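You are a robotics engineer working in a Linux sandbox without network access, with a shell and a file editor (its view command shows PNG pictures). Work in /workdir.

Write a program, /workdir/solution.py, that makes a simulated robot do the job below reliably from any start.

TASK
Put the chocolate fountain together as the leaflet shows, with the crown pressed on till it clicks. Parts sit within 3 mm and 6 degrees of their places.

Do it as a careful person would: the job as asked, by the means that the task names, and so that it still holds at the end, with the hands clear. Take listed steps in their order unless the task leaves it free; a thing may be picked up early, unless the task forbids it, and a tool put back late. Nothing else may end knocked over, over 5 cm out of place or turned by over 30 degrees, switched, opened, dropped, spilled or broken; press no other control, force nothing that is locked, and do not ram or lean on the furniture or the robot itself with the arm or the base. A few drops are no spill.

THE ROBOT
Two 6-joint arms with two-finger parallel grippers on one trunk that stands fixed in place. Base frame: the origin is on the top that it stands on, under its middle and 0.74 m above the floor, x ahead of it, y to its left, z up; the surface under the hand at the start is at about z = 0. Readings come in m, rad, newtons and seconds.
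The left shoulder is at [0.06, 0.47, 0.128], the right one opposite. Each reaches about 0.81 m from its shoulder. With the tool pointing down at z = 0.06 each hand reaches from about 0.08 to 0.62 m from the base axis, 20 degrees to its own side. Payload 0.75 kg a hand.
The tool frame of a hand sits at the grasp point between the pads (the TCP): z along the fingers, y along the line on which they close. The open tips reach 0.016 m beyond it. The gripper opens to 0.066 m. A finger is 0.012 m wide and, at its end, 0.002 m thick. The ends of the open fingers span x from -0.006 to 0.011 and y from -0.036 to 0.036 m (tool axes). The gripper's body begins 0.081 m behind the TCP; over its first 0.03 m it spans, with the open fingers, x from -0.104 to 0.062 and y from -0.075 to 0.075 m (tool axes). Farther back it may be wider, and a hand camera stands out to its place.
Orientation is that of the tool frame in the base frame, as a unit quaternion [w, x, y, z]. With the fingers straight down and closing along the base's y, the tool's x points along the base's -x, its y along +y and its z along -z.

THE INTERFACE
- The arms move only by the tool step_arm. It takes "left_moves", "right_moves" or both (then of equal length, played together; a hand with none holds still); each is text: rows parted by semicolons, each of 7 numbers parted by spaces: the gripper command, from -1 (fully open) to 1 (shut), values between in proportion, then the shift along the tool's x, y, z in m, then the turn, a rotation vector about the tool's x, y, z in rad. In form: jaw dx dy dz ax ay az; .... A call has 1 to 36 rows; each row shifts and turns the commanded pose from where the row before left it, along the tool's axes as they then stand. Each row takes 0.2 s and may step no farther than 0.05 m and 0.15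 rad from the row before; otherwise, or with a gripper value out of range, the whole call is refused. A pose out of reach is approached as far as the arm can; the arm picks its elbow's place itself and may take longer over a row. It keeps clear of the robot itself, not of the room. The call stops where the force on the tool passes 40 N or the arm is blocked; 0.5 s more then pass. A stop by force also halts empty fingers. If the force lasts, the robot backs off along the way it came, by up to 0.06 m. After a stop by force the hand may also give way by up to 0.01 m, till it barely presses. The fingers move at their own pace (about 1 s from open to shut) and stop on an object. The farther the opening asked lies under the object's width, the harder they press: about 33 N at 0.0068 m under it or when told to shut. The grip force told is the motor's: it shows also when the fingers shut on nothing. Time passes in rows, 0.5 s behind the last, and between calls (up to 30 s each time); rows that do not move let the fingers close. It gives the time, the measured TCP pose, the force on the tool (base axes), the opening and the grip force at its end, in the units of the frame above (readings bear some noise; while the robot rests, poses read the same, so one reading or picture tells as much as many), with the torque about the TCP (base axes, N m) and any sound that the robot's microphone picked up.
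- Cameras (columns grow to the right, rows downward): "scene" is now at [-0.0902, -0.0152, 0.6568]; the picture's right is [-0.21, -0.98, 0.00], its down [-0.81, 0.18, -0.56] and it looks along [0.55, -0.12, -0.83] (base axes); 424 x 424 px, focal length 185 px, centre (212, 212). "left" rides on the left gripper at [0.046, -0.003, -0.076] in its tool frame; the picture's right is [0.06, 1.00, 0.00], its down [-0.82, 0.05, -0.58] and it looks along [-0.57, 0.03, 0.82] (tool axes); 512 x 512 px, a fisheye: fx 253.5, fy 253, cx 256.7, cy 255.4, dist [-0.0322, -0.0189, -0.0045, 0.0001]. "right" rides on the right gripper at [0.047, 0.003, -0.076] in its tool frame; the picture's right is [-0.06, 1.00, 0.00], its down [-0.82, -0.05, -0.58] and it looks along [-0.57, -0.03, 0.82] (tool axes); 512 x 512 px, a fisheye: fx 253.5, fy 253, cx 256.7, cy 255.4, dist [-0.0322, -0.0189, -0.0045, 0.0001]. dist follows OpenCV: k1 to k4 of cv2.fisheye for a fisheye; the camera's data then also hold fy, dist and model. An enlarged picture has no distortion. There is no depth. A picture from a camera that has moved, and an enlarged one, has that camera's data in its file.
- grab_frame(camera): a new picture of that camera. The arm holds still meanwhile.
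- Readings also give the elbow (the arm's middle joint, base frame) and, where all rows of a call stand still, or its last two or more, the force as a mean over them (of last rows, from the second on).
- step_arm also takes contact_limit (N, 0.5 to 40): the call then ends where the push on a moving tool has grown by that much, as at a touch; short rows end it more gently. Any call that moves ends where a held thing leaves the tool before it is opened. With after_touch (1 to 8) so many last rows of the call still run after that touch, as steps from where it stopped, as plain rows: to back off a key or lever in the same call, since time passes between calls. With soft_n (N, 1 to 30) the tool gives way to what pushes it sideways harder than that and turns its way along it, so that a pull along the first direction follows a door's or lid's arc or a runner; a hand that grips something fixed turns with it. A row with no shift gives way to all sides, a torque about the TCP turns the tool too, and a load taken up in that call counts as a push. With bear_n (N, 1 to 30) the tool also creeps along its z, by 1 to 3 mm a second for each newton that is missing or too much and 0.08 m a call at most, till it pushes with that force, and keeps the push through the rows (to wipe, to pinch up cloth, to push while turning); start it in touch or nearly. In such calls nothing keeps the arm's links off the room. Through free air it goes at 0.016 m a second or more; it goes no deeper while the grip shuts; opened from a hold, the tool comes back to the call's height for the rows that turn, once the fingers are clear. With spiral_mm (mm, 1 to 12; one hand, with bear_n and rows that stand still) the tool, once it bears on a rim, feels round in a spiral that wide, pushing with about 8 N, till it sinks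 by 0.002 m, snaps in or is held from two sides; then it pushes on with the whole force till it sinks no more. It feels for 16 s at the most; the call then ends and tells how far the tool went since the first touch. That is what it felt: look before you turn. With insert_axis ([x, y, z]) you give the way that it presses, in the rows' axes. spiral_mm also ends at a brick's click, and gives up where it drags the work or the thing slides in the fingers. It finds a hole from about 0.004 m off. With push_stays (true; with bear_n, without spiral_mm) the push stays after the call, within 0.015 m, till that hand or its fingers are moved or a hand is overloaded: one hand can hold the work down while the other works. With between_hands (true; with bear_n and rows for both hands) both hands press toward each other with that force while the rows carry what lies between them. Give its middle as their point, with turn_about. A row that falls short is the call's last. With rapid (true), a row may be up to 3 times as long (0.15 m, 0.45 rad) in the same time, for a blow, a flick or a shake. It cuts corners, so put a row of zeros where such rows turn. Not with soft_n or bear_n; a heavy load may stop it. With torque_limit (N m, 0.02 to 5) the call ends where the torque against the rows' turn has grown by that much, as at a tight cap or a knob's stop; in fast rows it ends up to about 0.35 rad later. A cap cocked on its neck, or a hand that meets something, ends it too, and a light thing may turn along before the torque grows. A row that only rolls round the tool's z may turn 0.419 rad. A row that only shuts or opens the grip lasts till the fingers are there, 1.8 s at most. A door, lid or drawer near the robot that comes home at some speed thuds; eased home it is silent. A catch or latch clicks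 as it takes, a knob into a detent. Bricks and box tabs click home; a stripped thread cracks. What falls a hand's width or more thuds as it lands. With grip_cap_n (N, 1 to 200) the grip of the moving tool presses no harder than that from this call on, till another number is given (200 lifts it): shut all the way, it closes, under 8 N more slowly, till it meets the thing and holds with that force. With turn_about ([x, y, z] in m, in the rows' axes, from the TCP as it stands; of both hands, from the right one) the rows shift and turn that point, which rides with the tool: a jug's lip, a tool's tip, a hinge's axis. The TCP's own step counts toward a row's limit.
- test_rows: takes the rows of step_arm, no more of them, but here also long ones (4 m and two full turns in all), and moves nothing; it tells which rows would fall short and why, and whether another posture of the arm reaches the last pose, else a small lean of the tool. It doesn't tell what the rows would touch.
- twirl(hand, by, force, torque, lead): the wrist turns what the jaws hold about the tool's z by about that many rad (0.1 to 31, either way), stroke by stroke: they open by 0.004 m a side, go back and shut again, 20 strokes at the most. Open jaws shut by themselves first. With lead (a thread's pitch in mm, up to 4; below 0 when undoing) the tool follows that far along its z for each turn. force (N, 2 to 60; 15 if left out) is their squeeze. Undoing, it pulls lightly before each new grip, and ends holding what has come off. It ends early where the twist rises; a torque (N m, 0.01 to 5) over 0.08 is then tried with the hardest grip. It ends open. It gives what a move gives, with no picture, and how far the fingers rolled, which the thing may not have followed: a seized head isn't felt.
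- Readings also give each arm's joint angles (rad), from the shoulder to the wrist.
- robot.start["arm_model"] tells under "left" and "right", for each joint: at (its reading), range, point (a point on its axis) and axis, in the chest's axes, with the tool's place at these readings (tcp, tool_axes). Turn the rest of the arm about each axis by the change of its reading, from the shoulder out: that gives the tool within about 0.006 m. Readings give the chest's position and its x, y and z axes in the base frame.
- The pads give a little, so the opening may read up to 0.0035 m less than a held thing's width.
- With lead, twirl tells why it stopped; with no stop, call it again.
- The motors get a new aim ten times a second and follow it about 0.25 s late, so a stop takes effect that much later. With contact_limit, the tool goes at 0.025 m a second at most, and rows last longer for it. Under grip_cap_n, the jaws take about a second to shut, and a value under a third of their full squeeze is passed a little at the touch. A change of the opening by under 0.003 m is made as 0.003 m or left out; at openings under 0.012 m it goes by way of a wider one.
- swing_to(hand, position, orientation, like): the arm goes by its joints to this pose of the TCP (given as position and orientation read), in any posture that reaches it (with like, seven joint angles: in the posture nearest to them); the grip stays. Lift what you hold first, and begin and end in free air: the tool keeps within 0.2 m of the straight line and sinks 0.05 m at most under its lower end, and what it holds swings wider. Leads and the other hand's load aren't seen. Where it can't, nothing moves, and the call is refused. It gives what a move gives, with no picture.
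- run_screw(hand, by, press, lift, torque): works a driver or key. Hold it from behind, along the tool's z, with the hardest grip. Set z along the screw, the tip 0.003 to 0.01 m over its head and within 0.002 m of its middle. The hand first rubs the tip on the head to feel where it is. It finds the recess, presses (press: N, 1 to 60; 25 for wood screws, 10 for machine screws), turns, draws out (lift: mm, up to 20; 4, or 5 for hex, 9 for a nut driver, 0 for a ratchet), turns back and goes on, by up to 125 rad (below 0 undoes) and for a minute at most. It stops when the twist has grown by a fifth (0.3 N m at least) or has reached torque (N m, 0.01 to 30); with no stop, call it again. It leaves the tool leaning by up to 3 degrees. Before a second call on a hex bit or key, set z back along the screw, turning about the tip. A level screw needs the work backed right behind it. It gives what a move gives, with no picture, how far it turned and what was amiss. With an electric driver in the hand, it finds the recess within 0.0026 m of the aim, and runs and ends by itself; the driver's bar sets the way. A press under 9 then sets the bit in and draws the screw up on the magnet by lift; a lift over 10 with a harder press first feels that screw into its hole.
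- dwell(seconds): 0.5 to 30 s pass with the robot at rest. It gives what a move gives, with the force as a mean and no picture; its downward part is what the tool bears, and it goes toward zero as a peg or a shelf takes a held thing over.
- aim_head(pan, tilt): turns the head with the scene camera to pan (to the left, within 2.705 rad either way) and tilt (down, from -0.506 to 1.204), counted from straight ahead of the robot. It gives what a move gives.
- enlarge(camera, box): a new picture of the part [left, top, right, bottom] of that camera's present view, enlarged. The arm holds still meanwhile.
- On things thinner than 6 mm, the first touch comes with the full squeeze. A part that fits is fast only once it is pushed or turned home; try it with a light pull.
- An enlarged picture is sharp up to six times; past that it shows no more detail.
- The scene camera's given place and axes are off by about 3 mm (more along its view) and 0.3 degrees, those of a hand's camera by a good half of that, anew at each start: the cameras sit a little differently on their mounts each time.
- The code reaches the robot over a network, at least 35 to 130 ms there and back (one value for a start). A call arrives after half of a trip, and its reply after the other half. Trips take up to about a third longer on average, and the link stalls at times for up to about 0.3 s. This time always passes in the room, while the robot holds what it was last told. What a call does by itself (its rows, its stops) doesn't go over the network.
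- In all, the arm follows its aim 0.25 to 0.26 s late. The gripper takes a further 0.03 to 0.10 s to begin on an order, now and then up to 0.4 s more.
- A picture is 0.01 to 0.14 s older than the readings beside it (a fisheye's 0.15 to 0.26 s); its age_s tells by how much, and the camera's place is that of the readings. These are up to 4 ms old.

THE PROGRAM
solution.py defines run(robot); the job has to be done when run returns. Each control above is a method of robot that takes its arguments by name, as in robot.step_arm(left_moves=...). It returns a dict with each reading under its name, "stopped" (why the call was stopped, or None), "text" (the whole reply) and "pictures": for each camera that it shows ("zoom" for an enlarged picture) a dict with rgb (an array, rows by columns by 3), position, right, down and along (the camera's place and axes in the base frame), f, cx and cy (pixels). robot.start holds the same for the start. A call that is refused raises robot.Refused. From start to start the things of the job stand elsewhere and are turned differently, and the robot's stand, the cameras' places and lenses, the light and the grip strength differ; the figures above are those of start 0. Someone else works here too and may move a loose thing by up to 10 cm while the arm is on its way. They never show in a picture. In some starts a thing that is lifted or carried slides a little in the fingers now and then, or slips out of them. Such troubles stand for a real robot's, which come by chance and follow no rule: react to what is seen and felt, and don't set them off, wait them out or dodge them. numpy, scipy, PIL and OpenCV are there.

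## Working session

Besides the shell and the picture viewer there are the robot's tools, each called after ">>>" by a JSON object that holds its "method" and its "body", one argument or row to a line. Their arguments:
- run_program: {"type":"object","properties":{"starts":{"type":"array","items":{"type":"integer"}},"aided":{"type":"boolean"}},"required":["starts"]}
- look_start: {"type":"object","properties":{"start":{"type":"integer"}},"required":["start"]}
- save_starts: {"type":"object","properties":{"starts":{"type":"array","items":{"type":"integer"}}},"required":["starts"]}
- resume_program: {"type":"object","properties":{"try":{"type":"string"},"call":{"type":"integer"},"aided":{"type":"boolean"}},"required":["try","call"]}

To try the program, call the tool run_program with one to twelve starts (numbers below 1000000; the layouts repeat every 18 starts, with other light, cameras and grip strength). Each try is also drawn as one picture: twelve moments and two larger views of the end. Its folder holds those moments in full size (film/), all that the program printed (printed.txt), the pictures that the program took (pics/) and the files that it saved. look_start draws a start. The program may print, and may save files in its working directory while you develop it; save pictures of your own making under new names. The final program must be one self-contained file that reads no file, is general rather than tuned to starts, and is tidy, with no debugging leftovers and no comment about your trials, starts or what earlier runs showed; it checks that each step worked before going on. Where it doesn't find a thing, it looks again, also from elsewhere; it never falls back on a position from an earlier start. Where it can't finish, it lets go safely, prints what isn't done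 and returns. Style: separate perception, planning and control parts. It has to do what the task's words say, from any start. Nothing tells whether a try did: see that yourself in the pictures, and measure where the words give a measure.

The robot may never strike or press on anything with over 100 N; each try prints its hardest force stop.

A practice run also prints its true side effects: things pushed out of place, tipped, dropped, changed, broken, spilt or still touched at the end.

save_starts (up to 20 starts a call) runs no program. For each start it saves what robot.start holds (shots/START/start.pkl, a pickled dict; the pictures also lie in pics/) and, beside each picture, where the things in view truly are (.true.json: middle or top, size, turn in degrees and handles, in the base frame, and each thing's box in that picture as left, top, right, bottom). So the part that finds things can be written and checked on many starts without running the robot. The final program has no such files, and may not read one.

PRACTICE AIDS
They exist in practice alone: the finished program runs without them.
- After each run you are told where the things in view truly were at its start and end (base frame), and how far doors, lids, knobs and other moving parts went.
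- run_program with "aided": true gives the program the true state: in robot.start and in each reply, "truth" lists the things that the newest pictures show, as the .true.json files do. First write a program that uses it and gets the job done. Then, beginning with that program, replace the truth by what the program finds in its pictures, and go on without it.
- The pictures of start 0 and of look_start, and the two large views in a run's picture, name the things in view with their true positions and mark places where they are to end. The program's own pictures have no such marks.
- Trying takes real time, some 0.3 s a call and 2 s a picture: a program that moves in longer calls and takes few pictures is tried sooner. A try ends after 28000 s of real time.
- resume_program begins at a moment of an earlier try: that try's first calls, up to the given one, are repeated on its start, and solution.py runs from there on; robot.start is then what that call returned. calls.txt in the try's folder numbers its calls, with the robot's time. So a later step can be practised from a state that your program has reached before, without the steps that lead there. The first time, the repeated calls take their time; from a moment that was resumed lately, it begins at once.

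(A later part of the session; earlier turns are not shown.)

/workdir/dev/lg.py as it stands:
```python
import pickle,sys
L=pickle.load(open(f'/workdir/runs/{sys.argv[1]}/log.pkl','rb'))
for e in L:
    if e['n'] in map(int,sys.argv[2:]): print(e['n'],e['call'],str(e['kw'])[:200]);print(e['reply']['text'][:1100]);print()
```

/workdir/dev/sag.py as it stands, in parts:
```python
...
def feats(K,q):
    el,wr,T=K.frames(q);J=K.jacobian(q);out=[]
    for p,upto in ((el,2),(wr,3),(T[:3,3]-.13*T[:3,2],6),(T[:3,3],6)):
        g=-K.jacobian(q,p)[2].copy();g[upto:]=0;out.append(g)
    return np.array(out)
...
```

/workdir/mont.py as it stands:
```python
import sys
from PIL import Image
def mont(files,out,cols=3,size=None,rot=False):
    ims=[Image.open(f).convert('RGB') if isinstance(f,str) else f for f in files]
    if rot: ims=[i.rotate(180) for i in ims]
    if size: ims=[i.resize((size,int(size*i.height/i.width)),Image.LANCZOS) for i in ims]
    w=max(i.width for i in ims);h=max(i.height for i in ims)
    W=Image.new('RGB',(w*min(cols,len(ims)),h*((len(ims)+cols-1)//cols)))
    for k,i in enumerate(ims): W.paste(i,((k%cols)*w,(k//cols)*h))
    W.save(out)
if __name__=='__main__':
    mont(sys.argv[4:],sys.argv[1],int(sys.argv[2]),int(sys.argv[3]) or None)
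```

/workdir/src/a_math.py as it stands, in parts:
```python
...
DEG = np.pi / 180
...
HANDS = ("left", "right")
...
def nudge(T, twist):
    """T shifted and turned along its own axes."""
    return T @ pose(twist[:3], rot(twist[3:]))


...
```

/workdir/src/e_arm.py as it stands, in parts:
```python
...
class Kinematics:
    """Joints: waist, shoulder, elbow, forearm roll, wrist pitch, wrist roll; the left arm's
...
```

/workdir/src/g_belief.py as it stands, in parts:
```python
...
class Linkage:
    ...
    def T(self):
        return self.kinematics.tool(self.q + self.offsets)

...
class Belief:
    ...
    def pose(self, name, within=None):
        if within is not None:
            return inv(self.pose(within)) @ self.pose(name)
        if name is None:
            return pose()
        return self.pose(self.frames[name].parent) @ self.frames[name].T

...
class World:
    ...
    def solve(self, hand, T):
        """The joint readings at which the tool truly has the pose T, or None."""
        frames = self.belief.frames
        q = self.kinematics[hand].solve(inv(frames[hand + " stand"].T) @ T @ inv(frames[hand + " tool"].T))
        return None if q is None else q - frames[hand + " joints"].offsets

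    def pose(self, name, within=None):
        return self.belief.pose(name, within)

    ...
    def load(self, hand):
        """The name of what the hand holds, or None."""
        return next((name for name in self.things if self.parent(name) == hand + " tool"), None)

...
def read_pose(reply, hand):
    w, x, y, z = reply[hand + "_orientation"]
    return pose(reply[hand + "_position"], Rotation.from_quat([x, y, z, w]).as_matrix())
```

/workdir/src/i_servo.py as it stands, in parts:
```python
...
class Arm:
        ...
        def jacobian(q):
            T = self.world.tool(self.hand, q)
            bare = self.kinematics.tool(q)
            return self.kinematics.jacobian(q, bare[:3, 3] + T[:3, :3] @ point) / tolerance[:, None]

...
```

```bash
cd /workdir && cat dev/gcal.py dev/util.py; ls runs/012_start0/pics | head -8; ls runs/012_start0/pics | wc -l; head -20 runs/012_start0/calls.txt | cut -c1-150; du -sh runs; df -h /workdir | tail -1; cat shots/0/pics/000_scene.true.json | head -c 900
```

```text
"""generic shape calibration: make(v)->shape ; views: dict(P,M,M0,C,hidden)"""
import sys,time; sys.path.insert(0,'/workdir/dev')
from util import *
G=load_src('a_math','b_shapes','c_picture','d_match');globals().update(G)
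def quatR(q): return Rotation.from_quat([q[1],q[2],q[3],q[0]]).as_matrix()
def draw(P,outlines,size=512,gamma=0.7):
    k=size/P.size[0];im=cv2.resize((255*(P.rgb/255.)**gamma).astype(np.uint8),None,fx=k,fy=k,interpolation=cv2.INTER_CUBIC)
    for o in outlines:
        if o is None or not len(o): continue
        off,w=o.snap(o.grain)
        for u,ww in zip(o.pixels,w): cv2.circle(im,tuple(np.rint(((u+0.5)*k-0.5)*8).astype(int)),6,(0,255,0) if ww>0.2 else (255,0,0),-1,cv2.LINE_AA,3)
    return Image.fromarray(im)
def calibrate(make,V,keys,views,widths=(4,3,2,1.5,1,1),sig=2.0,step=0.1):
    V0=dict(V);n=len(keys)
    for w in widths:
        S=make(V);Sp=[make({**V,k:V[k]+step}) for k in keys];H=np.eye(n)/sig**2;g=np.array([V0[k]-V[k] for k in keys])/sig**2;keepv=[]
        for v in views:
            o=Outline(v['P'],S,v['M'],v.get('hidden'),gap=4,most=900)
            if len(o)<12: continue
            off,worth=o.snap(w*o.grain);eye=inv(v['M'])[:3,3];Gm=np.zeros((len(o),n));sp=max(4/o.scale,0.4*MM)
            for i,s in enumerate(Sp):
                p,t,c=s.edges(eye,sp)
                if not len(p): continue
                d,j=cKDTree(np.c_[p,c]).query(np.c_[o.points,o.curves]);D=p[j]-o.points;tm=unit(t[j]+o.tangents*np.sign((t[j]*o.tangents).sum(1))[:,None]);D-=tm*(D*tm).sum(1)[:,None]
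                Gm[:,i]=np.where(d<1.2*sp+2*step*MM,(o.across[:,:3]*D).sum(1)/step,0)
            pc=np.bincount(o.curves,worth)[o.curves]*o.gap;W=worth*o.gap/(20+pc/10)/(0.4**2+(0.05e-3*o.fineness)**2+1.5**2*o.crowded)
            J=o.across;pr=np.linalg.inv(v['C']+np.eye(6)*1e-9);A=J.T@(J*W[:,None])+pr;B=J.T@(Gm*W[:,None]);b=J.T@(W*off)-pr@twist_between(v['M0'],v['M'])
            Ai=np.linalg.inv(A);H+=Gm.T@(Gm*W[:,None])-B.T@Ai@B;g+=Gm.T@(W*off)-B.T@Ai@b;keepv.append((v,Ai,B,b));v['sup']=worth.mean();v['o']=o
        dv=np.linalg.solve(H,g)
        for k,d in zip(keys,dv): V[k]+=d
        for v,Ai,B,b in keepv: v['M']=nudge(v['M'],Ai@(b-B@dv))
    sd=np.sqrt(np.diag(np.linalg.inv(H)))
    print(' '.join(f'{k}={V[k]:.2f}({s:.2f})' for k,s in zip(keys,sd)),'| sup',np.round([v.get('sup',0) for v in views],2)[:14])
def true_pose(e,name,holder=None):
    t={t['name']:t for t in e['reply']['truth']}[name];R=rot([0,0,t['yaw']*DEG])
    return pose(np.array(t['centre'])-R[:,2]*t['size'][2]/2,R)
def view(e,name,S,yaw=1e-4):
    P=Picture(pic_data(e));T=true_pose(e,name);M=inv(P.stated)@T
    cs=scatter(3,.3) if e['cam']=='scene' else scatter(5,3)
    A=adjoint(inv(M));C=A@cs@A.T+scatter(.5,np.array([.01,.01,yaw]))
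    f=match(P,S,M,C);return dict(P=P,M=f.M,M0=M,C=C,f=f)
import sys,os,glob,json,pickle
sys.path.insert(0,'/workdir')
from PIL import Image
from mont import mont
def load_src(*names):
    g={}
    for n in names: exec(compile(open(f'/workdir/src/{n}.py').read(),f'/workdir/src/{n}.py','exec'),g)
    return g
import numpy as np
def load_run(d):
    """log entries, with .pic file attached to the ones that took a picture"""
    log=pickle.load(open(d+'/log.pkl','rb'))
    files=[f for f in sorted(glob.glob(d+'/pics/*.png'),key=lambda f:int(os.path.basename(f).split('_')[0])) if not os.path.basename(f).startswith('000')]
    k=0
    for e in log:
        if e.get('cams'):
            e['file']=files[k];k+=1;e['cam']=e['kw']['camera']
    assert k==len(files),(k,len(files))
    return log
def pic_data(e):
    d=dict(list(e['cams'].values())[0]);d['rgb']=np.array(Image.open(e['file']).convert('RGB'));return d
000_left.json
000_left.png
000_right.json
000_right.png
000_scene.json
000_scene.png
008_scene.json
008_scene.png
632
1 0.8 s swing_to
2 8.3 s step_arm
3 9.1 s swing_to
4 15.3 s step_arm
5 16.5 s aim_head
6 16.5 s grab_frame
7 16.6 s enlarge
8 16.6 s enlarge
9 16.7 s enlarge
10 16.8 s enlarge
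11 16.8 s enlarge
12 16.9 s enlarge
13 16.9 s enlarge
14 17.0 s enlarge
15 21.4 s enlarge
16 24.0 s enlarge
17 33.6 s enlarge
18 35.9 s enlarge
19 38.0 s enlarge
20 40.2 s enlarge
563M	runs
/dev/vda        252G  2.1G   80G   3% /
{"time_s": 0.0, "things": [{"name": "fountain base", "centre": [0.235, -0.082, 0.052], "size": [0.168, 0.168, 0.103], "yaw": -52.0, "tilt": 0, "foot_top_z": [0.0, 0.103], "box": [190, 214, 233, 256]}, {"name": "basin", "centre": [0.34, 0.171, 0.018], "size": [0.184, 0.184, 0.035], "yaw": 90.0, "tilt": 0, "foot_top_z": [0.0, 0.035], "box": [119, 203, 167, 243]}, {"name": "auger", "centre": [0.499, -0.214, 0.098], "size": [0.026, 0.026, 0.168], "yaw": -74.0, "tilt": 0, "foot_top_z": [0.014, 0.182], "box": [225, 156, 232, 183]}, {"name": "tower", "centre": [0.518, -0.354, 0.083], "size": [0.053, 0.053, 0.166], "yaw": 179.0, "tilt": 0, "foot_top_z": [0.0, 0.166], "box": [248, 149, 264, 180]}, {"name": "large tier", "centre": [0.178, -0.314, 0.018], "size": [0.14, 0.14, 0.035], "yaw": 174.0, "tilt": 0, "foot_top_z": [0.0, 0.035], "box": [255, 223, 291, 256]}, {"name": "middle tier", "centre":
```

```bash
cd /workdir/dev && cat > stiff.py <<'E'
from lib import *
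def recs(run,upto=10**9):
    L=pickle.load(open(f'/workdir/runs/{run}/log.pkl','rb'));S=pickle.load(open('/workdir/shots/0/start.pkl','rb'))
    d=pickle.load(open(sorted(glob.glob(f'/workdir/runs/{run}/state_*.pkl'))[0],'rb'));K={h:Kinematics(h,S) for h in HANDS}
    for h in HANDS: vars(K[h]).update(d['kin'][h])
    cmd={};out=[]
    for e in L[:upto]:
        r=e['reply']
        if e['call']=='swing_to':
            h=e['kw']['hand'];w,x,y,z=e['kw']['orientation'];cmd[h]=pose(e['kw']['position'],Rotation.from_quat([x,y,z,w]).as_matrix())
        if e['call']=='step_arm':
            for h in HANDS:
                if h+'_moves' in e['kw']:
                    for s in e['kw'][h+'_moves'].split(';'): cmd[h]=nudge(cmd[h],np.array([float(v) for v in s.split()])[1:])
                    if r['stopped']: cmd[h]=read_pose(r,h);continue
                    q=K[h].solve(read_pose(r,h));tau=K[h].jacobian(q).T@np.r_[r[h+'_ft_force'],r[h+'_torque']]
                    out.append((h,q,K[h].solve(cmd[h])-q,tau,K[h],e['n']))
    return out
if __name__=='__main__':
  from sag import feats
  for run,upto in (('012_start0',417),('012_start2',999),('012_start5',999)):
    R=recs(run,upto)
    for h in HANDS:
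        D=[r for r in R if r[0]==h];s=''
        for j in range(6):
            x=np.array([r[2][j] for r in D]);y=np.array([r[3][j] for r in D]);g=np.array([feats(r[4],r[1])[:,j]@[1.5,1,1.2,0] for r in D])
            A=np.c_[x,x*0+1,g];c=np.linalg.lstsq(A,y,rcond=1e-6)[0];A2=np.c_[y,x*0+1,g];c2=np.linalg.lstsq(A2,x,rcond=1e-6)[0]
            s+=' | %.0f..%.0f g%.2f res%.2f'%(c[0],1/c2[0],c2[2]/DEG,np.std(x-A2@c2)/DEG)
        print(run,h,len(D),s)
E
python stiff.py; python lg.py 012_start5 281 | sed -n '10,17p'
```

```text
012_start0 left 50  | -39..-272 g0.00 res0.26 | -52..-446 g-0.73 res0.24 | -139..-449 g-1.05 res0.25 | -2..-1012 g-8.31 res0.29 | -112..-609 g-4.90 res0.17 | -5..-32 g0.00 res0.31
012_start0 right 176  | -32..-568 g0.00 res0.16 | -67..-396 g-0.70 res0.15 | -108..-795 g-1.19 res0.17 | -7..-153 g-3.55 res0.29 | -59..-370 g-2.65 res0.17 | -1..-50 g-0.00 res0.36
012_start2 left 39  | -5..-3131 g0.00 res0.18 | -70..-271 g-0.70 res0.20 | -233..-536 g-0.52 res0.13 | -25..-140 g-3.46 res0.20 | -30..-1008 g-6.46 res0.20 | -1..-95 g0.00 res0.29
012_start2 right 88  | -25..-1059 g0.00 res0.11 | -64..-324 g-0.60 res0.18 | -72..-918 g-0.40 res0.19 | -3..-298 g-8.40 res0.26 | -11..-2170 g-4.23 res0.17 | -1..-131 g0.00 res0.29
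012_start5 left 52  | -53..-732 g0.00 res0.13 | -101..-208 g-0.77 res0.25 | -136..-764 g-3.23 res0.20 | -7..-280 g-2.53 res0.21 | -110..-438 g-3.90 res0.17 | 0..920 g-0.00 res0.28
012_start5 right 100  | -17..-1078 g0.00 res0.13 | -99..-272 g-0.80 res0.21 | -136..-515 g-0.49 res0.22 | -12..-121 g-2.30 res0.21 | -33..-844 g-4.39 res0.22 | 0..2654 g-0.00 res0.27
left_elbow: [0.0701, 0.3441, 0.4062]
right_position: [0.259, -0.0943, 0.1738]
right_orientation: [0.299, -0.583, 0.714, 0.247]
right_ft_force: [-2.3, -4.4, 5.9]
right_torque: [-0.1, -0.02, -0.09]
right_finger_gap: 0.0514
right_grip_force: 31.5
right_joint angles: [0.942, -0.143, 0.0, 2.124, 0.665, 0.506, -0.908]
```

```bash
cd /workdir/dev && cat > t12.py <<'E'
from lib import *
run,h,a,b=sys.argv[1],sys.argv[2],int(sys.argv[3]),int(sys.argv[4])
L=pickle.load(open(f'/workdir/runs/{run}/log.pkl','rb'));S=pickle.load(open('/workdir/shots/0/start.pkl','rb'));K=Kinematics(h,S)
from stiff import recs
R={r[5]:r for r in recs(run) if r[0]==h}
for e in L[a-1:b]:
    r=e['reply']
    if h+'_position' in r: print(e['n'],e['call'],e['kw'].get('camera',''),r['time_s'],np.array(r[h+'_position'])*1e3,K.solve(read_pose(r,h))/DEG,R[e['n']][2]/DEG if e['n'] in R else '',r[h+'_ft_force'])
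    else: print(e['n'],e['call'],e['kw'].get('camera',''),list(r.keys()),np.array(e['cams']['zoom']['position'])*1e3)
E
python t12.py 012_start0 right 111 134; python lg.py 012_start0 130 131
```

```text
111 step_arm  205.0 [238.4 -94.7 251.9] [ 65.13 -12.78 107.65  -1.6   46.65  11.77] [ 0.26 -0.65 -0.75 -0.16 -0.29 -0.06] [-0.1, -1.9, -2.8]
112 step_arm  206.6 [237.6 -94.9 253. ] [ 65.21 -12.95 107.64  -1.57  46.71  11.4 ] [ 0.16 -0.66 -0.82 -0.01 -0.16 -0.16] [0.7, 0.3, -0.8]
113 step_arm  208.1 [237.1 -95.1 252. ] [ 65.2  -12.89 107.67  -1.37  46.87  10.54] [ 0.26 -0.61 -0.86 -0.18 -0.4   0.2 ] [0.4, -0.1, -2.3]
114 enlarge right ['stopped', 'text', '0.47 times; it has an f, cx and cy of its own', 'truth'] [ 192.  -165.5  282.7]
115 enlarge scene ['stopped', 'text', '7.06 times; it has an f, cx and cy of its own', 'truth'] [-93.6   0.1 651.3]
116 enlarge left ['stopped', 'text', '4.00 times; it has an f, cx and cy of its own', 'truth'] [116.2 100.2 180.4]
117 step_arm  211.2 [237.8 -94.5 252.3] [ 65.3  -12.7  107.41  -1.8   47.03  11.36] [ 0.03 -0.58 -0.84  0.27 -0.43 -0.07] [-0.8, -1.5, -3.0]
118 step_arm  212.8 [238.4 -93.  253.3] [ 65.19 -12.7  107.45  -1.48  46.38  11.02] [ 0.35 -0.61 -0.89 -0.19  0.21  0.07] [1.4, 2.9, 1.7]
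119 step_arm  214.3 [237.4 -93.9 252.7] [ 65.17 -12.75 107.47  -1.21  46.77  10.66] [ 0.26 -0.55 -0.85 -0.15 -0.12 -0.06] [0.0, 2.5, 0.6]
120 step_arm  215.9 [237.9 -94.1 252.7] [ 65.3  -12.74 107.45  -1.78  46.8   11.63] [ 0.12 -0.62 -0.82  0.13 -0.13 -0.1 ] [1.1, 0.5, -0.2]
121 step_arm  217.5 [237.9 -94.8 252.3] [ 65.23 -12.74 107.43  -1.69  47.05  11.14] [ 0.31 -0.6  -0.82  0.05 -0.35 -0.15] [0.6, 0.7, -2.0]
122 enlarge right ['stopped', 'text', '0.47 times; it has an f, cx and cy of its own', 'truth'] [ 192.4 -164.7  283. ]
123 enlarge scene ['stopped', 'text', '7.06 times; it has an f, cx and cy of its own', 'truth'] [-93.6   0.1 651.3]
124 enlarge left ['stopped', 'text', '3.97 times; it has an f, cx and cy of its own', 'truth'] [116.3 100.3 180.5]
125 step_arm  220.5 [236.3 -93.1 253.1] [ 65.23 -12.8  107.51  -0.86  46.59  10.47] [ 0.15 -0.66 -0.68 -0.5  -0.18  0.46] [1.4, 4.2, 1.6]
126 step_arm  222.1 [237.7 -93.4 250.6] [ 65.23 -12.44 107.42  -1.4   46.86  11.03] [ 0.24 -0.72 -0.75 -0.29 -0.4   0.39] [0.0, -1.4, -2.8]
127 step_arm  223.6 [237.3 -94.3 253.9] [ 65.22 -12.92 107.48  -1.39  46.77  11.17] [ 0.08 -0.45 -0.9  -0.06 -0.13 -0.05] [1.4, 2.0, -0.9]
128 step_arm  225.2 [238.  -94.3 253.2] [ 65.18 -12.77 107.39  -1.51  46.89  11.5 ] [ 0.19 -0.57 -0.74 -0.4  -0.25  0.29] [0.7, 2.1, 1.8]
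129 step_arm  226.8 [238.  -94.8 253. ] [ 65.21 -12.84 107.48  -1.68  46.9   11.17] [ 0.12 -0.5  -0.93 -0.01 -0.13 -0.16] [0.3, 1.8, 0.8]
130 enlarge right ['stopped', 'text', '0.47 times; it has an f, cx and cy of its own', 'truth'] [ 192.7 -164.5  283.5]
131 enlarge scene ['stopped', 'text', '7.06 times; it has an f, cx and cy of its own', 'truth'] [-93.6   0.1 651.3]
132 enlarge left ['stopped', 'text', '4.00 times; it has an f, cx and cy of its own', 'truth'] [116.3 100.3 180.8]
133 step_arm  229.9 [238.3 -93.5 253.4] [ 65.27 -12.8  107.54  -1.76  46.37  11.22] [-0.03 -0.53 -0.81  0.18  0.02 -0.29] [0.5, 0.7, -0.3]
134 step_arm  231.5 [238.2 -93.9 253.1] [ 65.2  -12.75 107.45  -1.58  46.67  10.96] [ 0.22 -0.6  -0.74 -0.36 -0.18  0.24] [0.1, 3.8, -0.1]
130 enlarge {'camera': 'right', 'box': [171, 0, 315, 144]}
0.47 times; it has an f, cx and cy of its own

131 enlarge {'camera': 'scene', 'box': [207, 177, 267, 237]}
7.06 times; it has an f, cx and cy of its own
```

```bash
cd /workdir && python mont.py pics/m.png 4 400 $(for n in 0130 0131 0132 0194 0195 0196 0058 0060; do ls runs/012_start0/o_${n}_*; done); cat runs/012_start0/pics/133_right.json 2>/dev/null | head -c 600; ls runs/012_start0/pics | sed -n '120,126p'
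```

```text
127_zoom.png
128_zoom.json
128_zoom.png
135_zoom.json
135_zoom.png
136_zoom.json
136_zoom.png
```

View /workdir/pics/m.png

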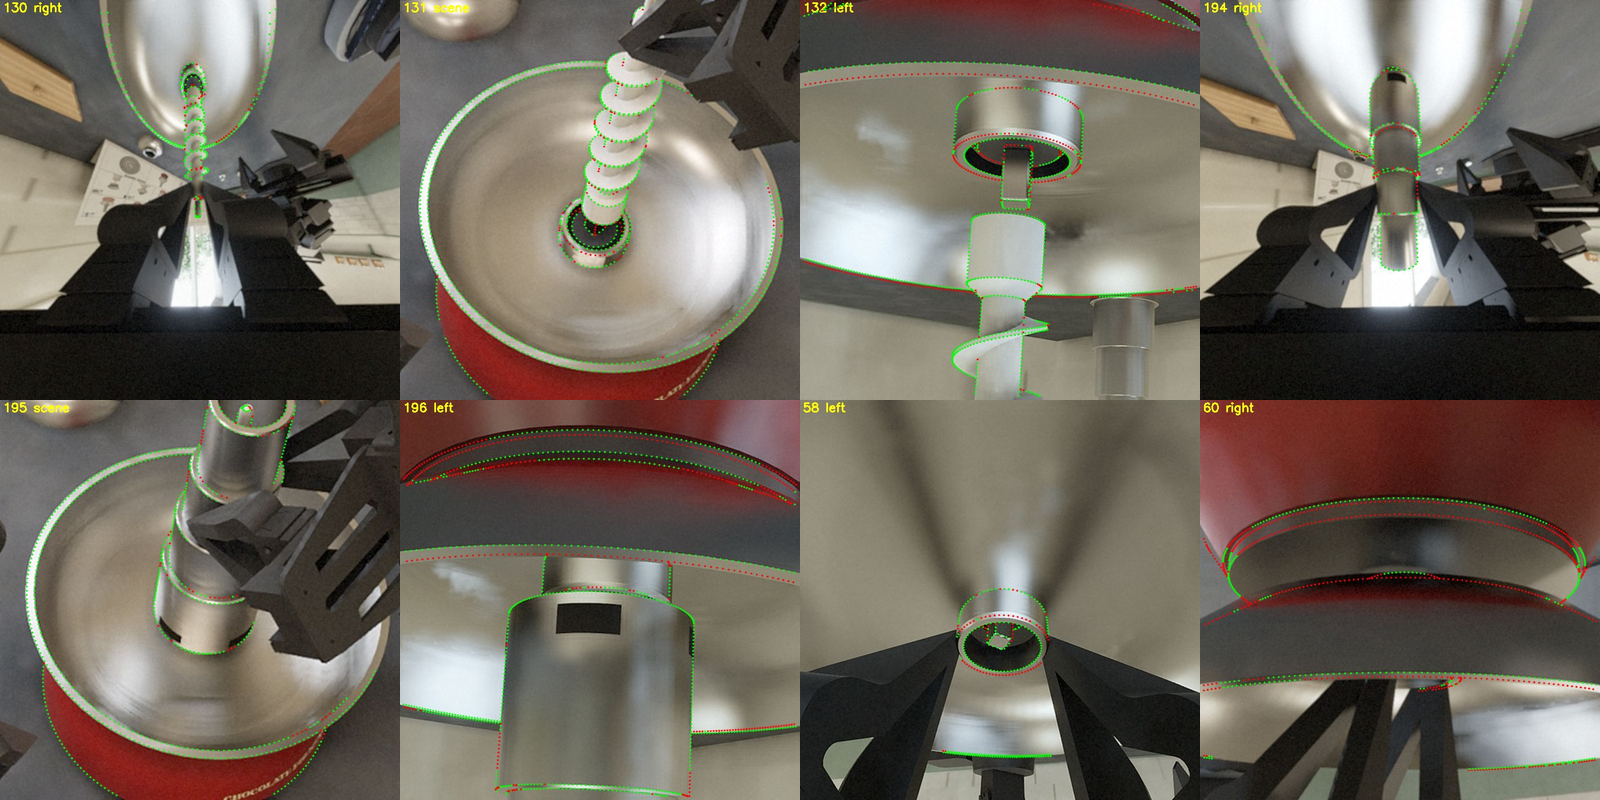

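```bash
cd /workdir; wc -l src/*.py dev/trace.py; cat build.sh
```

```text
  128 src/a_math.py
  238 src/b_shapes.py
  104 src/c_picture.py
  168 src/d_match.py
   77 src/e_arm.py
   64 src/f_parts.py
  232 src/g_belief.py
  217 src/h_eyes.py
  163 src/i_servo.py
  233 src/j_plan.py
  203 src/k_job.py
  102 dev/trace.py
 1929 total
#!/bin/sh
# build.sh [extra dev files...]
cd /workdir && cat src/[a-z]_*.py "$@" > solution.py && python -c "import ast;ast.parse(open('solution.py').read())" && wc -l solution.py
```

```bash
cd /workdir; cat src/a_math.py src/b_shapes.py
```

```text
"""Assembles the chocolate fountain in the order of its leaflet."""
import dataclasses
import functools
import heapq
import itertools

import cv2
import numpy as np
from scipy import ndimage
from scipy.spatial import ConvexHull, cKDTree
from scipy.spatial.transform import Rotation

MM = 1e-3
DEG = np.pi / 180
UP = np.array([0.0, 0.0, 1.0])
HANDS = ("left", "right")


class Setback(Exception):
    """A step has not worked."""


def other_hand(hand):
    return HANDS[hand == "left"]


# ======================================================================================
# Rigid motions
# ======================================================================================

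def rot(v):
    """Rotation matrix of a rotation vector."""
    return cv2.Rodrigues(np.asarray(v, float))[0]


def rotvec(R):
    return Rotation.from_matrix(R).as_rotvec()


def about_y(a):
    c, s = np.cos(a), np.sin(a)
    return np.array([[c, 0, s], [0, 1, 0], [-s, 0, c]])


def about_z(a):
    c, s = np.cos(a), np.sin(a)
    return np.array([[c, -s, 0], [s, c, 0], [0, 0, 1]])


def pose(p=(0, 0, 0), R=None):
    T = np.eye(4)
    T[:3, 3] = p
    if R is not None:
        T[:3, :3] = R
    return T


def inv(T):
    return pose(-T[:3, :3].T @ T[:3, 3], T[:3, :3].T)


def apply(T, points):
    return np.asarray(points) @ T[:3, :3].T + T[:3, 3]


def nudge(T, twist):
    """T shifted and turned along its own axes."""
    return T @ pose(twist[:3], rot(twist[3:]))


def twist_between(A, B):
    M = inv(A) @ B
    return np.r_[M[:3, 3], rotvec(M[:3, :3])]


def adjoint(T):
    """Takes twists along T's own axes to the axes in which T is given."""
    R = T[:3, :3]
    return np.block([[R, np.cross(T[:3, 3], R.T).T], [np.zeros((3, 3)), R]])


def scatter(mm, degrees):
    """Covariance of a twist, from its standard deviations."""
    return np.diag(np.r_[np.ones(3) * mm * MM, np.ones(3) * degrees * DEG] ** 2)


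def margins(across, height, tilt, turn):
    """Tolerances for the errors of an upright thing, from mm and degrees."""
    return np.r_[np.array([across, across, height]) * MM, np.array([tilt, tilt, turn]) * DEG]


def within(error, tolerance):
    e = error / tolerance
    return max(np.hypot(e[0], e[1]), abs(e[2]), np.hypot(e[3], e[4]), abs(e[5])) <= 1


def shifted(T, d):
    return pose(T[:3, 3] + d, T[:3, :3])


def turned(T, v, about):
    """T turned by the base-frame rotation vector v about a point."""
    R = rot(v)
    return pose(about + R @ (T[:3, 3] - about), R @ T[:3, :3])


def unit(v):
    return v / (np.linalg.norm(v, axis=-1, keepdims=True) + 1e-12)


def wrap(a, period=2 * np.pi):
    return (a + period / 2) % period - period / 2


def swing(a, b):
    """Rotation vector of the shortest turn that takes direction a to direction b."""
    axis = np.cross(a, b)
    return unit(axis) * np.arctan2(np.linalg.norm(axis), a @ b)


def lean(T):
    return np.arccos(np.clip(T[2, 2], -1, 1))


def heading(T):
    return np.arctan2(T[1, 0] - T[0, 1], T[0, 0] + T[1, 1])


# ======================================================================================
# Shapes
# ======================================================================================

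def along_line(line, spacing):
    """Evenly spaced points of a polyline, and its direction at each."""
    run = np.r_[0, np.cumsum(np.linalg.norm(np.diff(line, axis=0), axis=1))]
    count = max(1, int(round(run[-1] / spacing)))
    at = (np.arange(count) + 0.5) / count * run[-1]
    piece = np.searchsorted(run, at) - 1
    tangents = unit(line[piece + 1] - line[piece])
    return line[piece] + tangents * (at - run[piece])[:, None], tangents


class Lathe:
    """A turned body, from its closed profile (radius, height in mm, counter-clockwise).

    `faint` lists the profile's corners that give no dependable edge."""

    def __init__(self, profile, faint=()):
        self.a = np.array(profile, float) * MM
        self.b = np.roll(self.a, -1, 0)
        d = self.b - self.a
        self.length = np.linalg.norm(d, axis=1)
        self.normal = np.c_[d[:, 1], -d[:, 0]] / self.length[:, None]
        self.faint = set(faint)
        self.radius, self.height = self.a.max(0)
        self.middle = UP * self.height / 2

    def edges(self, eye, spacing):
        """Points, tangents and curve numbers of the edges seen from eye."""
        far, towards = np.hypot(eye[0], eye[1]) + 1e-9, np.arctan2(eye[1], eye[0])
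        found = []

        def add(number, phi, rz, tangent, normal):
            c, s = np.cos(phi), np.sin(phi)
            rz = np.broadcast_to(rz, (len(phi), 2))
            tr, tphi, tz = tangent
            found.append(np.c_[rz[:, 0] * c, rz[:, 0] * s, rz[:, 1],
                               tr * c - tphi * s, tr * s + tphi * c, np.full(len(phi), tz),
                               normal[0] * c, normal[0] * s, np.full(len(phi), normal[1]),
                               np.full(len(phi), number)])

        for i, (r, z) in enumerate(self.a):
            before, after = self.normal[i - 1], self.normal[i]
            if r > 0 and i not in self.faint:
                count = max(12, int(2 * np.pi * r / spacing))
                phi = np.arange(count) * 2 * np.pi / count
                facing = [n[0] * (far * np.cos(phi - towards) - r) + n[1] * (eye[2] - z) > 0
                          for n in (before, after)]
                convex = before[0] * after[1] - before[1] * after[0] > 0
                keep = (facing[0] ^ facing[1]) & convex
                if before @ after < np.cos(40 * DEG):
                    keep |= facing[0] & facing[1]
                add(3 * i, phi[keep], (r, z), (0, 1, 0), unit(before + after))
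            if after[0] > 0.05 and not {i, (i + 1) % len(self.a)} <= self.faint:
                limb = (after[0] * r - after[1] * (eye[2] - z)) / (after[0] * far)
                count = int(round(self.length[i] / spacing))
                if abs(limb) < 1 and count:
                    along = (np.arange(count)[:, None] + 0.5) / count
                    for k, side in ((1, 1), (2, -1)):
                        add(3 * i + k, np.full(count, towards + side * np.arccos(limb)),
                            self.a[i] + along * (self.b[i] - self.a[i]),
                            (-after[1], 0, after[0]), after)
        rows = np.vstack(found)
        rows = rows[~self.hides(eye, rows[:, :3] + 0.25 * MM * rows[:, 6:9])]
        return rows[:, :3], rows[:, 3:6], rows[:, 9].astype(int)

    def hides(self, eye, points):
        """Which of the points this body hides from eye."""
        d = eye - points
        miss = np.linalg.norm(np.cross(self.middle - points, unit(d)), axis=1)
        near = miss < np.hypot(self.radius, self.height / 2)
        (x, y, z), (dx, dy, dz) = points[near].T[:, :, None], d[near].T[:, :, None]
        nr, nz = self.normal.T
        rest = (self.normal * self.a).sum(1) - nz * z
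        A = nr ** 2 * (dx * dx + dy * dy) - (nz * dz) ** 2
        B = nr ** 2 * (x * dx + y * dy) + rest * nz * dz
        C = nr ** 2 * (x * x + y * y) - rest ** 2
        root = np.sqrt(np.maximum(B * B - A * C, 0))
        A = np.where(np.abs(A) < 1e-18, 1e-18, A)
        hidden = np.zeros(len(points), bool)
        for t in ((-B + root) / A, (-B - root) / A):
            r, h = np.hypot(x + t * dx, y + t * dy) - self.a[:, 0], z + t * dz - self.a[:, 1]
            along = h * nr - r * nz
            hidden[near] |= ((t > 0) & (t < 1) & (np.abs(r * nr + h * nz) < 1e-6)
                             & (along >= 0) & (along <= self.length)).any(1)
        return hidden

    def surface(self, spacing):
        rings = np.vstack([self.a, along_line(np.vstack([self.a, self.a[:1]]), spacing)[0]])
        return np.array([(r * np.cos(phi), r * np.sin(phi), z) for r, z in rings for phi in
                         np.linspace(0, 2 * np.pi, int(2 * np.pi * r / spacing) + 3)[1:]])


class Screw:
    """A thin right-handed flight (mm) that rises from the height `start` on the x axis."""

    def __init__(self, inner, outer, start, pitch, turns, thickness):
        self.inner, self.outer, self.start = inner * MM, outer * MM, start * MM
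        self.rise, self.sweep = pitch * MM / (2 * np.pi), turns * 2 * np.pi
        self.thickness = thickness * MM
        phi = np.linspace(0, self.sweep, int(48 * turns))
        rim = np.c_[self.outer * np.cos(phi), self.outer * np.sin(phi), self.start + self.rise * phi]
        root = rim * (inner / outer, inner / outer, 1)
        self.lines = [rim, np.array([root[0], rim[0]]), np.array([root[-1], rim[-1]])]
        self.middle = UP * rim[:, 2].mean()

    def edges(self, eye, spacing):
        found = []
        for k, (line, side) in enumerate(itertools.product(self.lines, (1, -1))):
            points, tangents = along_line(line + side * UP * self.thickness / 2, spacing)
            outward = unit(points * (1, 1, 0))
            face = side * (UP - np.cross(UP, outward) * self.rise / self.outer)
            facing = [((eye - points) * n).sum(1) > 0 for n in (outward, face)]
            keep = (facing[0] | facing[1]) & ~self.hides(eye, points + MM * unit(eye - points))
            found.append((points[keep], tangents[keep], np.full(keep.sum(), k)))
        return tuple(np.concatenate(column) for column in zip(*found))

    def hides(self, eye, points):
        d = unit(eye - points)
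        flat = (d[:, :2] ** 2).sum(1) + 1e-9
        nearest = -(points[:, :2] * d[:, :2]).sum(1) / flat
        half = nearest ** 2 - ((points[:, :2] ** 2).sum(1) - self.outer ** 2) / flat
        half = np.sqrt(np.maximum(half, 0))
        steps = np.maximum(nearest[:, None] + half[:, None] * np.linspace(-1, 1, 13), 0)
        x, y, z = np.moveaxis(points[:, None] + steps[..., None] * d[:, None], -1, 0)
        height = (z - self.start) / self.rise
        level = np.floor((height - np.unwrap(np.arctan2(y, x))) / (2 * np.pi))
        within = (height[:, 1:] > 0) & (height[:, 1:] < self.sweep)
        return ((np.diff(level) != 0) & within).any(1)

    def surface(self, spacing):
        return along_line(self.lines[0], spacing)[0]


class Hull:
    """A convex body, from its corners in mm; edges show between the first `outlined` of them."""

    def __init__(self, corners, outlined=None):
        self.corners = np.array(corners, float) * MM
        hull = ConvexHull(self.corners)
        self.faces = self.corners[hull.simplices]
        self.planes = np.unique(np.round(hull.equations, 7), axis=0)
        self.middle = (self.corners.min(0) + self.corners.max(0)) / 2
        self.reach = np.linalg.norm(self.corners - self.middle, axis=1).max()
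        self.creases = []
        for i, others in enumerate(hull.neighbors):
            for k in others[others > i]:
                ends = np.intersect1d(hull.simplices[i], hull.simplices[k])
                normals = hull.equations[[i, k], :3]
                if normals[0] @ normals[1] < 0.999 and ends.max() < (outlined or len(corners)):
                    self.creases.append((self.corners[ends], normals))

    @classmethod
    def box(cls, x, y, z):
        return cls(list(itertools.product(x, y, z)))

    @classmethod
    def column(cls, radius, low, high):
        return cls([(radius * np.cos(a), radius * np.sin(a), z)
                    for a in np.arange(10) * np.pi / 5 for z in (low, high)])

    @classmethod
    def around(cls, points):
        """A simple hull round an upright turned body's points."""
        radii, heights = np.hypot(points[:, 0], points[:, 1]), points[:, 2]
        profile = np.c_[np.r_[radii, 0, 0], np.r_[heights, heights.min(), heights.max()]].round(4)
        profile = profile[ConvexHull(profile).vertices] / MM
        return cls([(1.03 * r * np.cos(a), 1.03 * r * np.sin(a), z)
                    for r, z in profile for a in np.arange(12) * np.pi / 6])

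    def cloud(self):
        return self.surface(15 * MM)

    def distance(self, points):
        """A lower bound of the points' distance; below zero inside."""
        return (points @ self.planes[:, :3].T + self.planes[:, 3]).max(-1)

    def edges(self, eye, spacing):
        found = [(np.zeros((0, 3)), np.zeros((0, 3)), np.zeros(0, int))]
        for k, (ends, normals) in enumerate(self.creases):
            if (normals @ (eye - ends[0]) > 0).any():
                points, tangents = along_line(ends, spacing)
                found.append((points, tangents, np.full(len(points), k)))
        return tuple(np.concatenate(column) for column in zip(*found))

    def hides(self, eye, points, margin=0.0):
        start = points @ self.planes[:, :3].T + self.planes[:, 3] - margin
        rate = (eye - points) @ self.planes[:, :3].T + 1e-12
        t = -start / rate
        enter = np.where(rate < 0, t, 0).max(1)
        leave = np.where(rate > 0, t, 1).min(1)
        return np.maximum(enter, 0) < np.minimum(leave, 1)

    def surface(self, spacing):
        points = []
        for face in self.faces:
            n = int(np.linalg.norm(face - np.roll(face, 1, 0), axis=1).max() / spacing) + 1
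            points.append(np.array([(i, k, n - i - k) for i in range(n + 1)
                                    for k in range(n + 1 - i)]) @ face / n)
        points = np.vstack([self.corners] + points)
        return points[np.unique(np.rint(points / (0.7 * spacing)), axis=0, return_index=True)[1]]


class Group:
    """Several shapes, each with its pose in the group, that hide one another."""

    def __init__(self, members):
        self.members = [(shape, T, inv(T)) for shape, T in members]
        self.middle = np.mean([apply(T, shape.middle) for shape, T in members], 0)

    @classmethod
    def of(cls, *shapes):
        return cls([(shape, pose()) for shape in shapes])

    def edges(self, eye, spacing):
        found, first = [], 0
        for k, (shape, T, back) in enumerate(self.members):
            points, tangents, curves = shape.edges(apply(back, eye), spacing)
            points = apply(T, points)
            keep = ~self.hides(eye, points + 0.5 * MM * unit(eye - points), but=k)
            found.append((points[keep], tangents[keep] @ T[:3, :3].T, curves[keep] + first))
            first += 100 * (1 + curves.max(initial=0) // 100)
        return tuple(np.concatenate(column) for column in zip(*found))

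    def hides(self, eye, points, but=None):
        hidden = np.zeros(len(points), bool)
        for k, (shape, _, back) in enumerate(self.members):
            if k != but:
                hidden |= shape.hides(apply(back, eye), apply(back, points))
        return hidden

    def surface(self, spacing):
        return np.vstack([apply(T, shape.surface(spacing)) for shape, T, _ in self.members])
```

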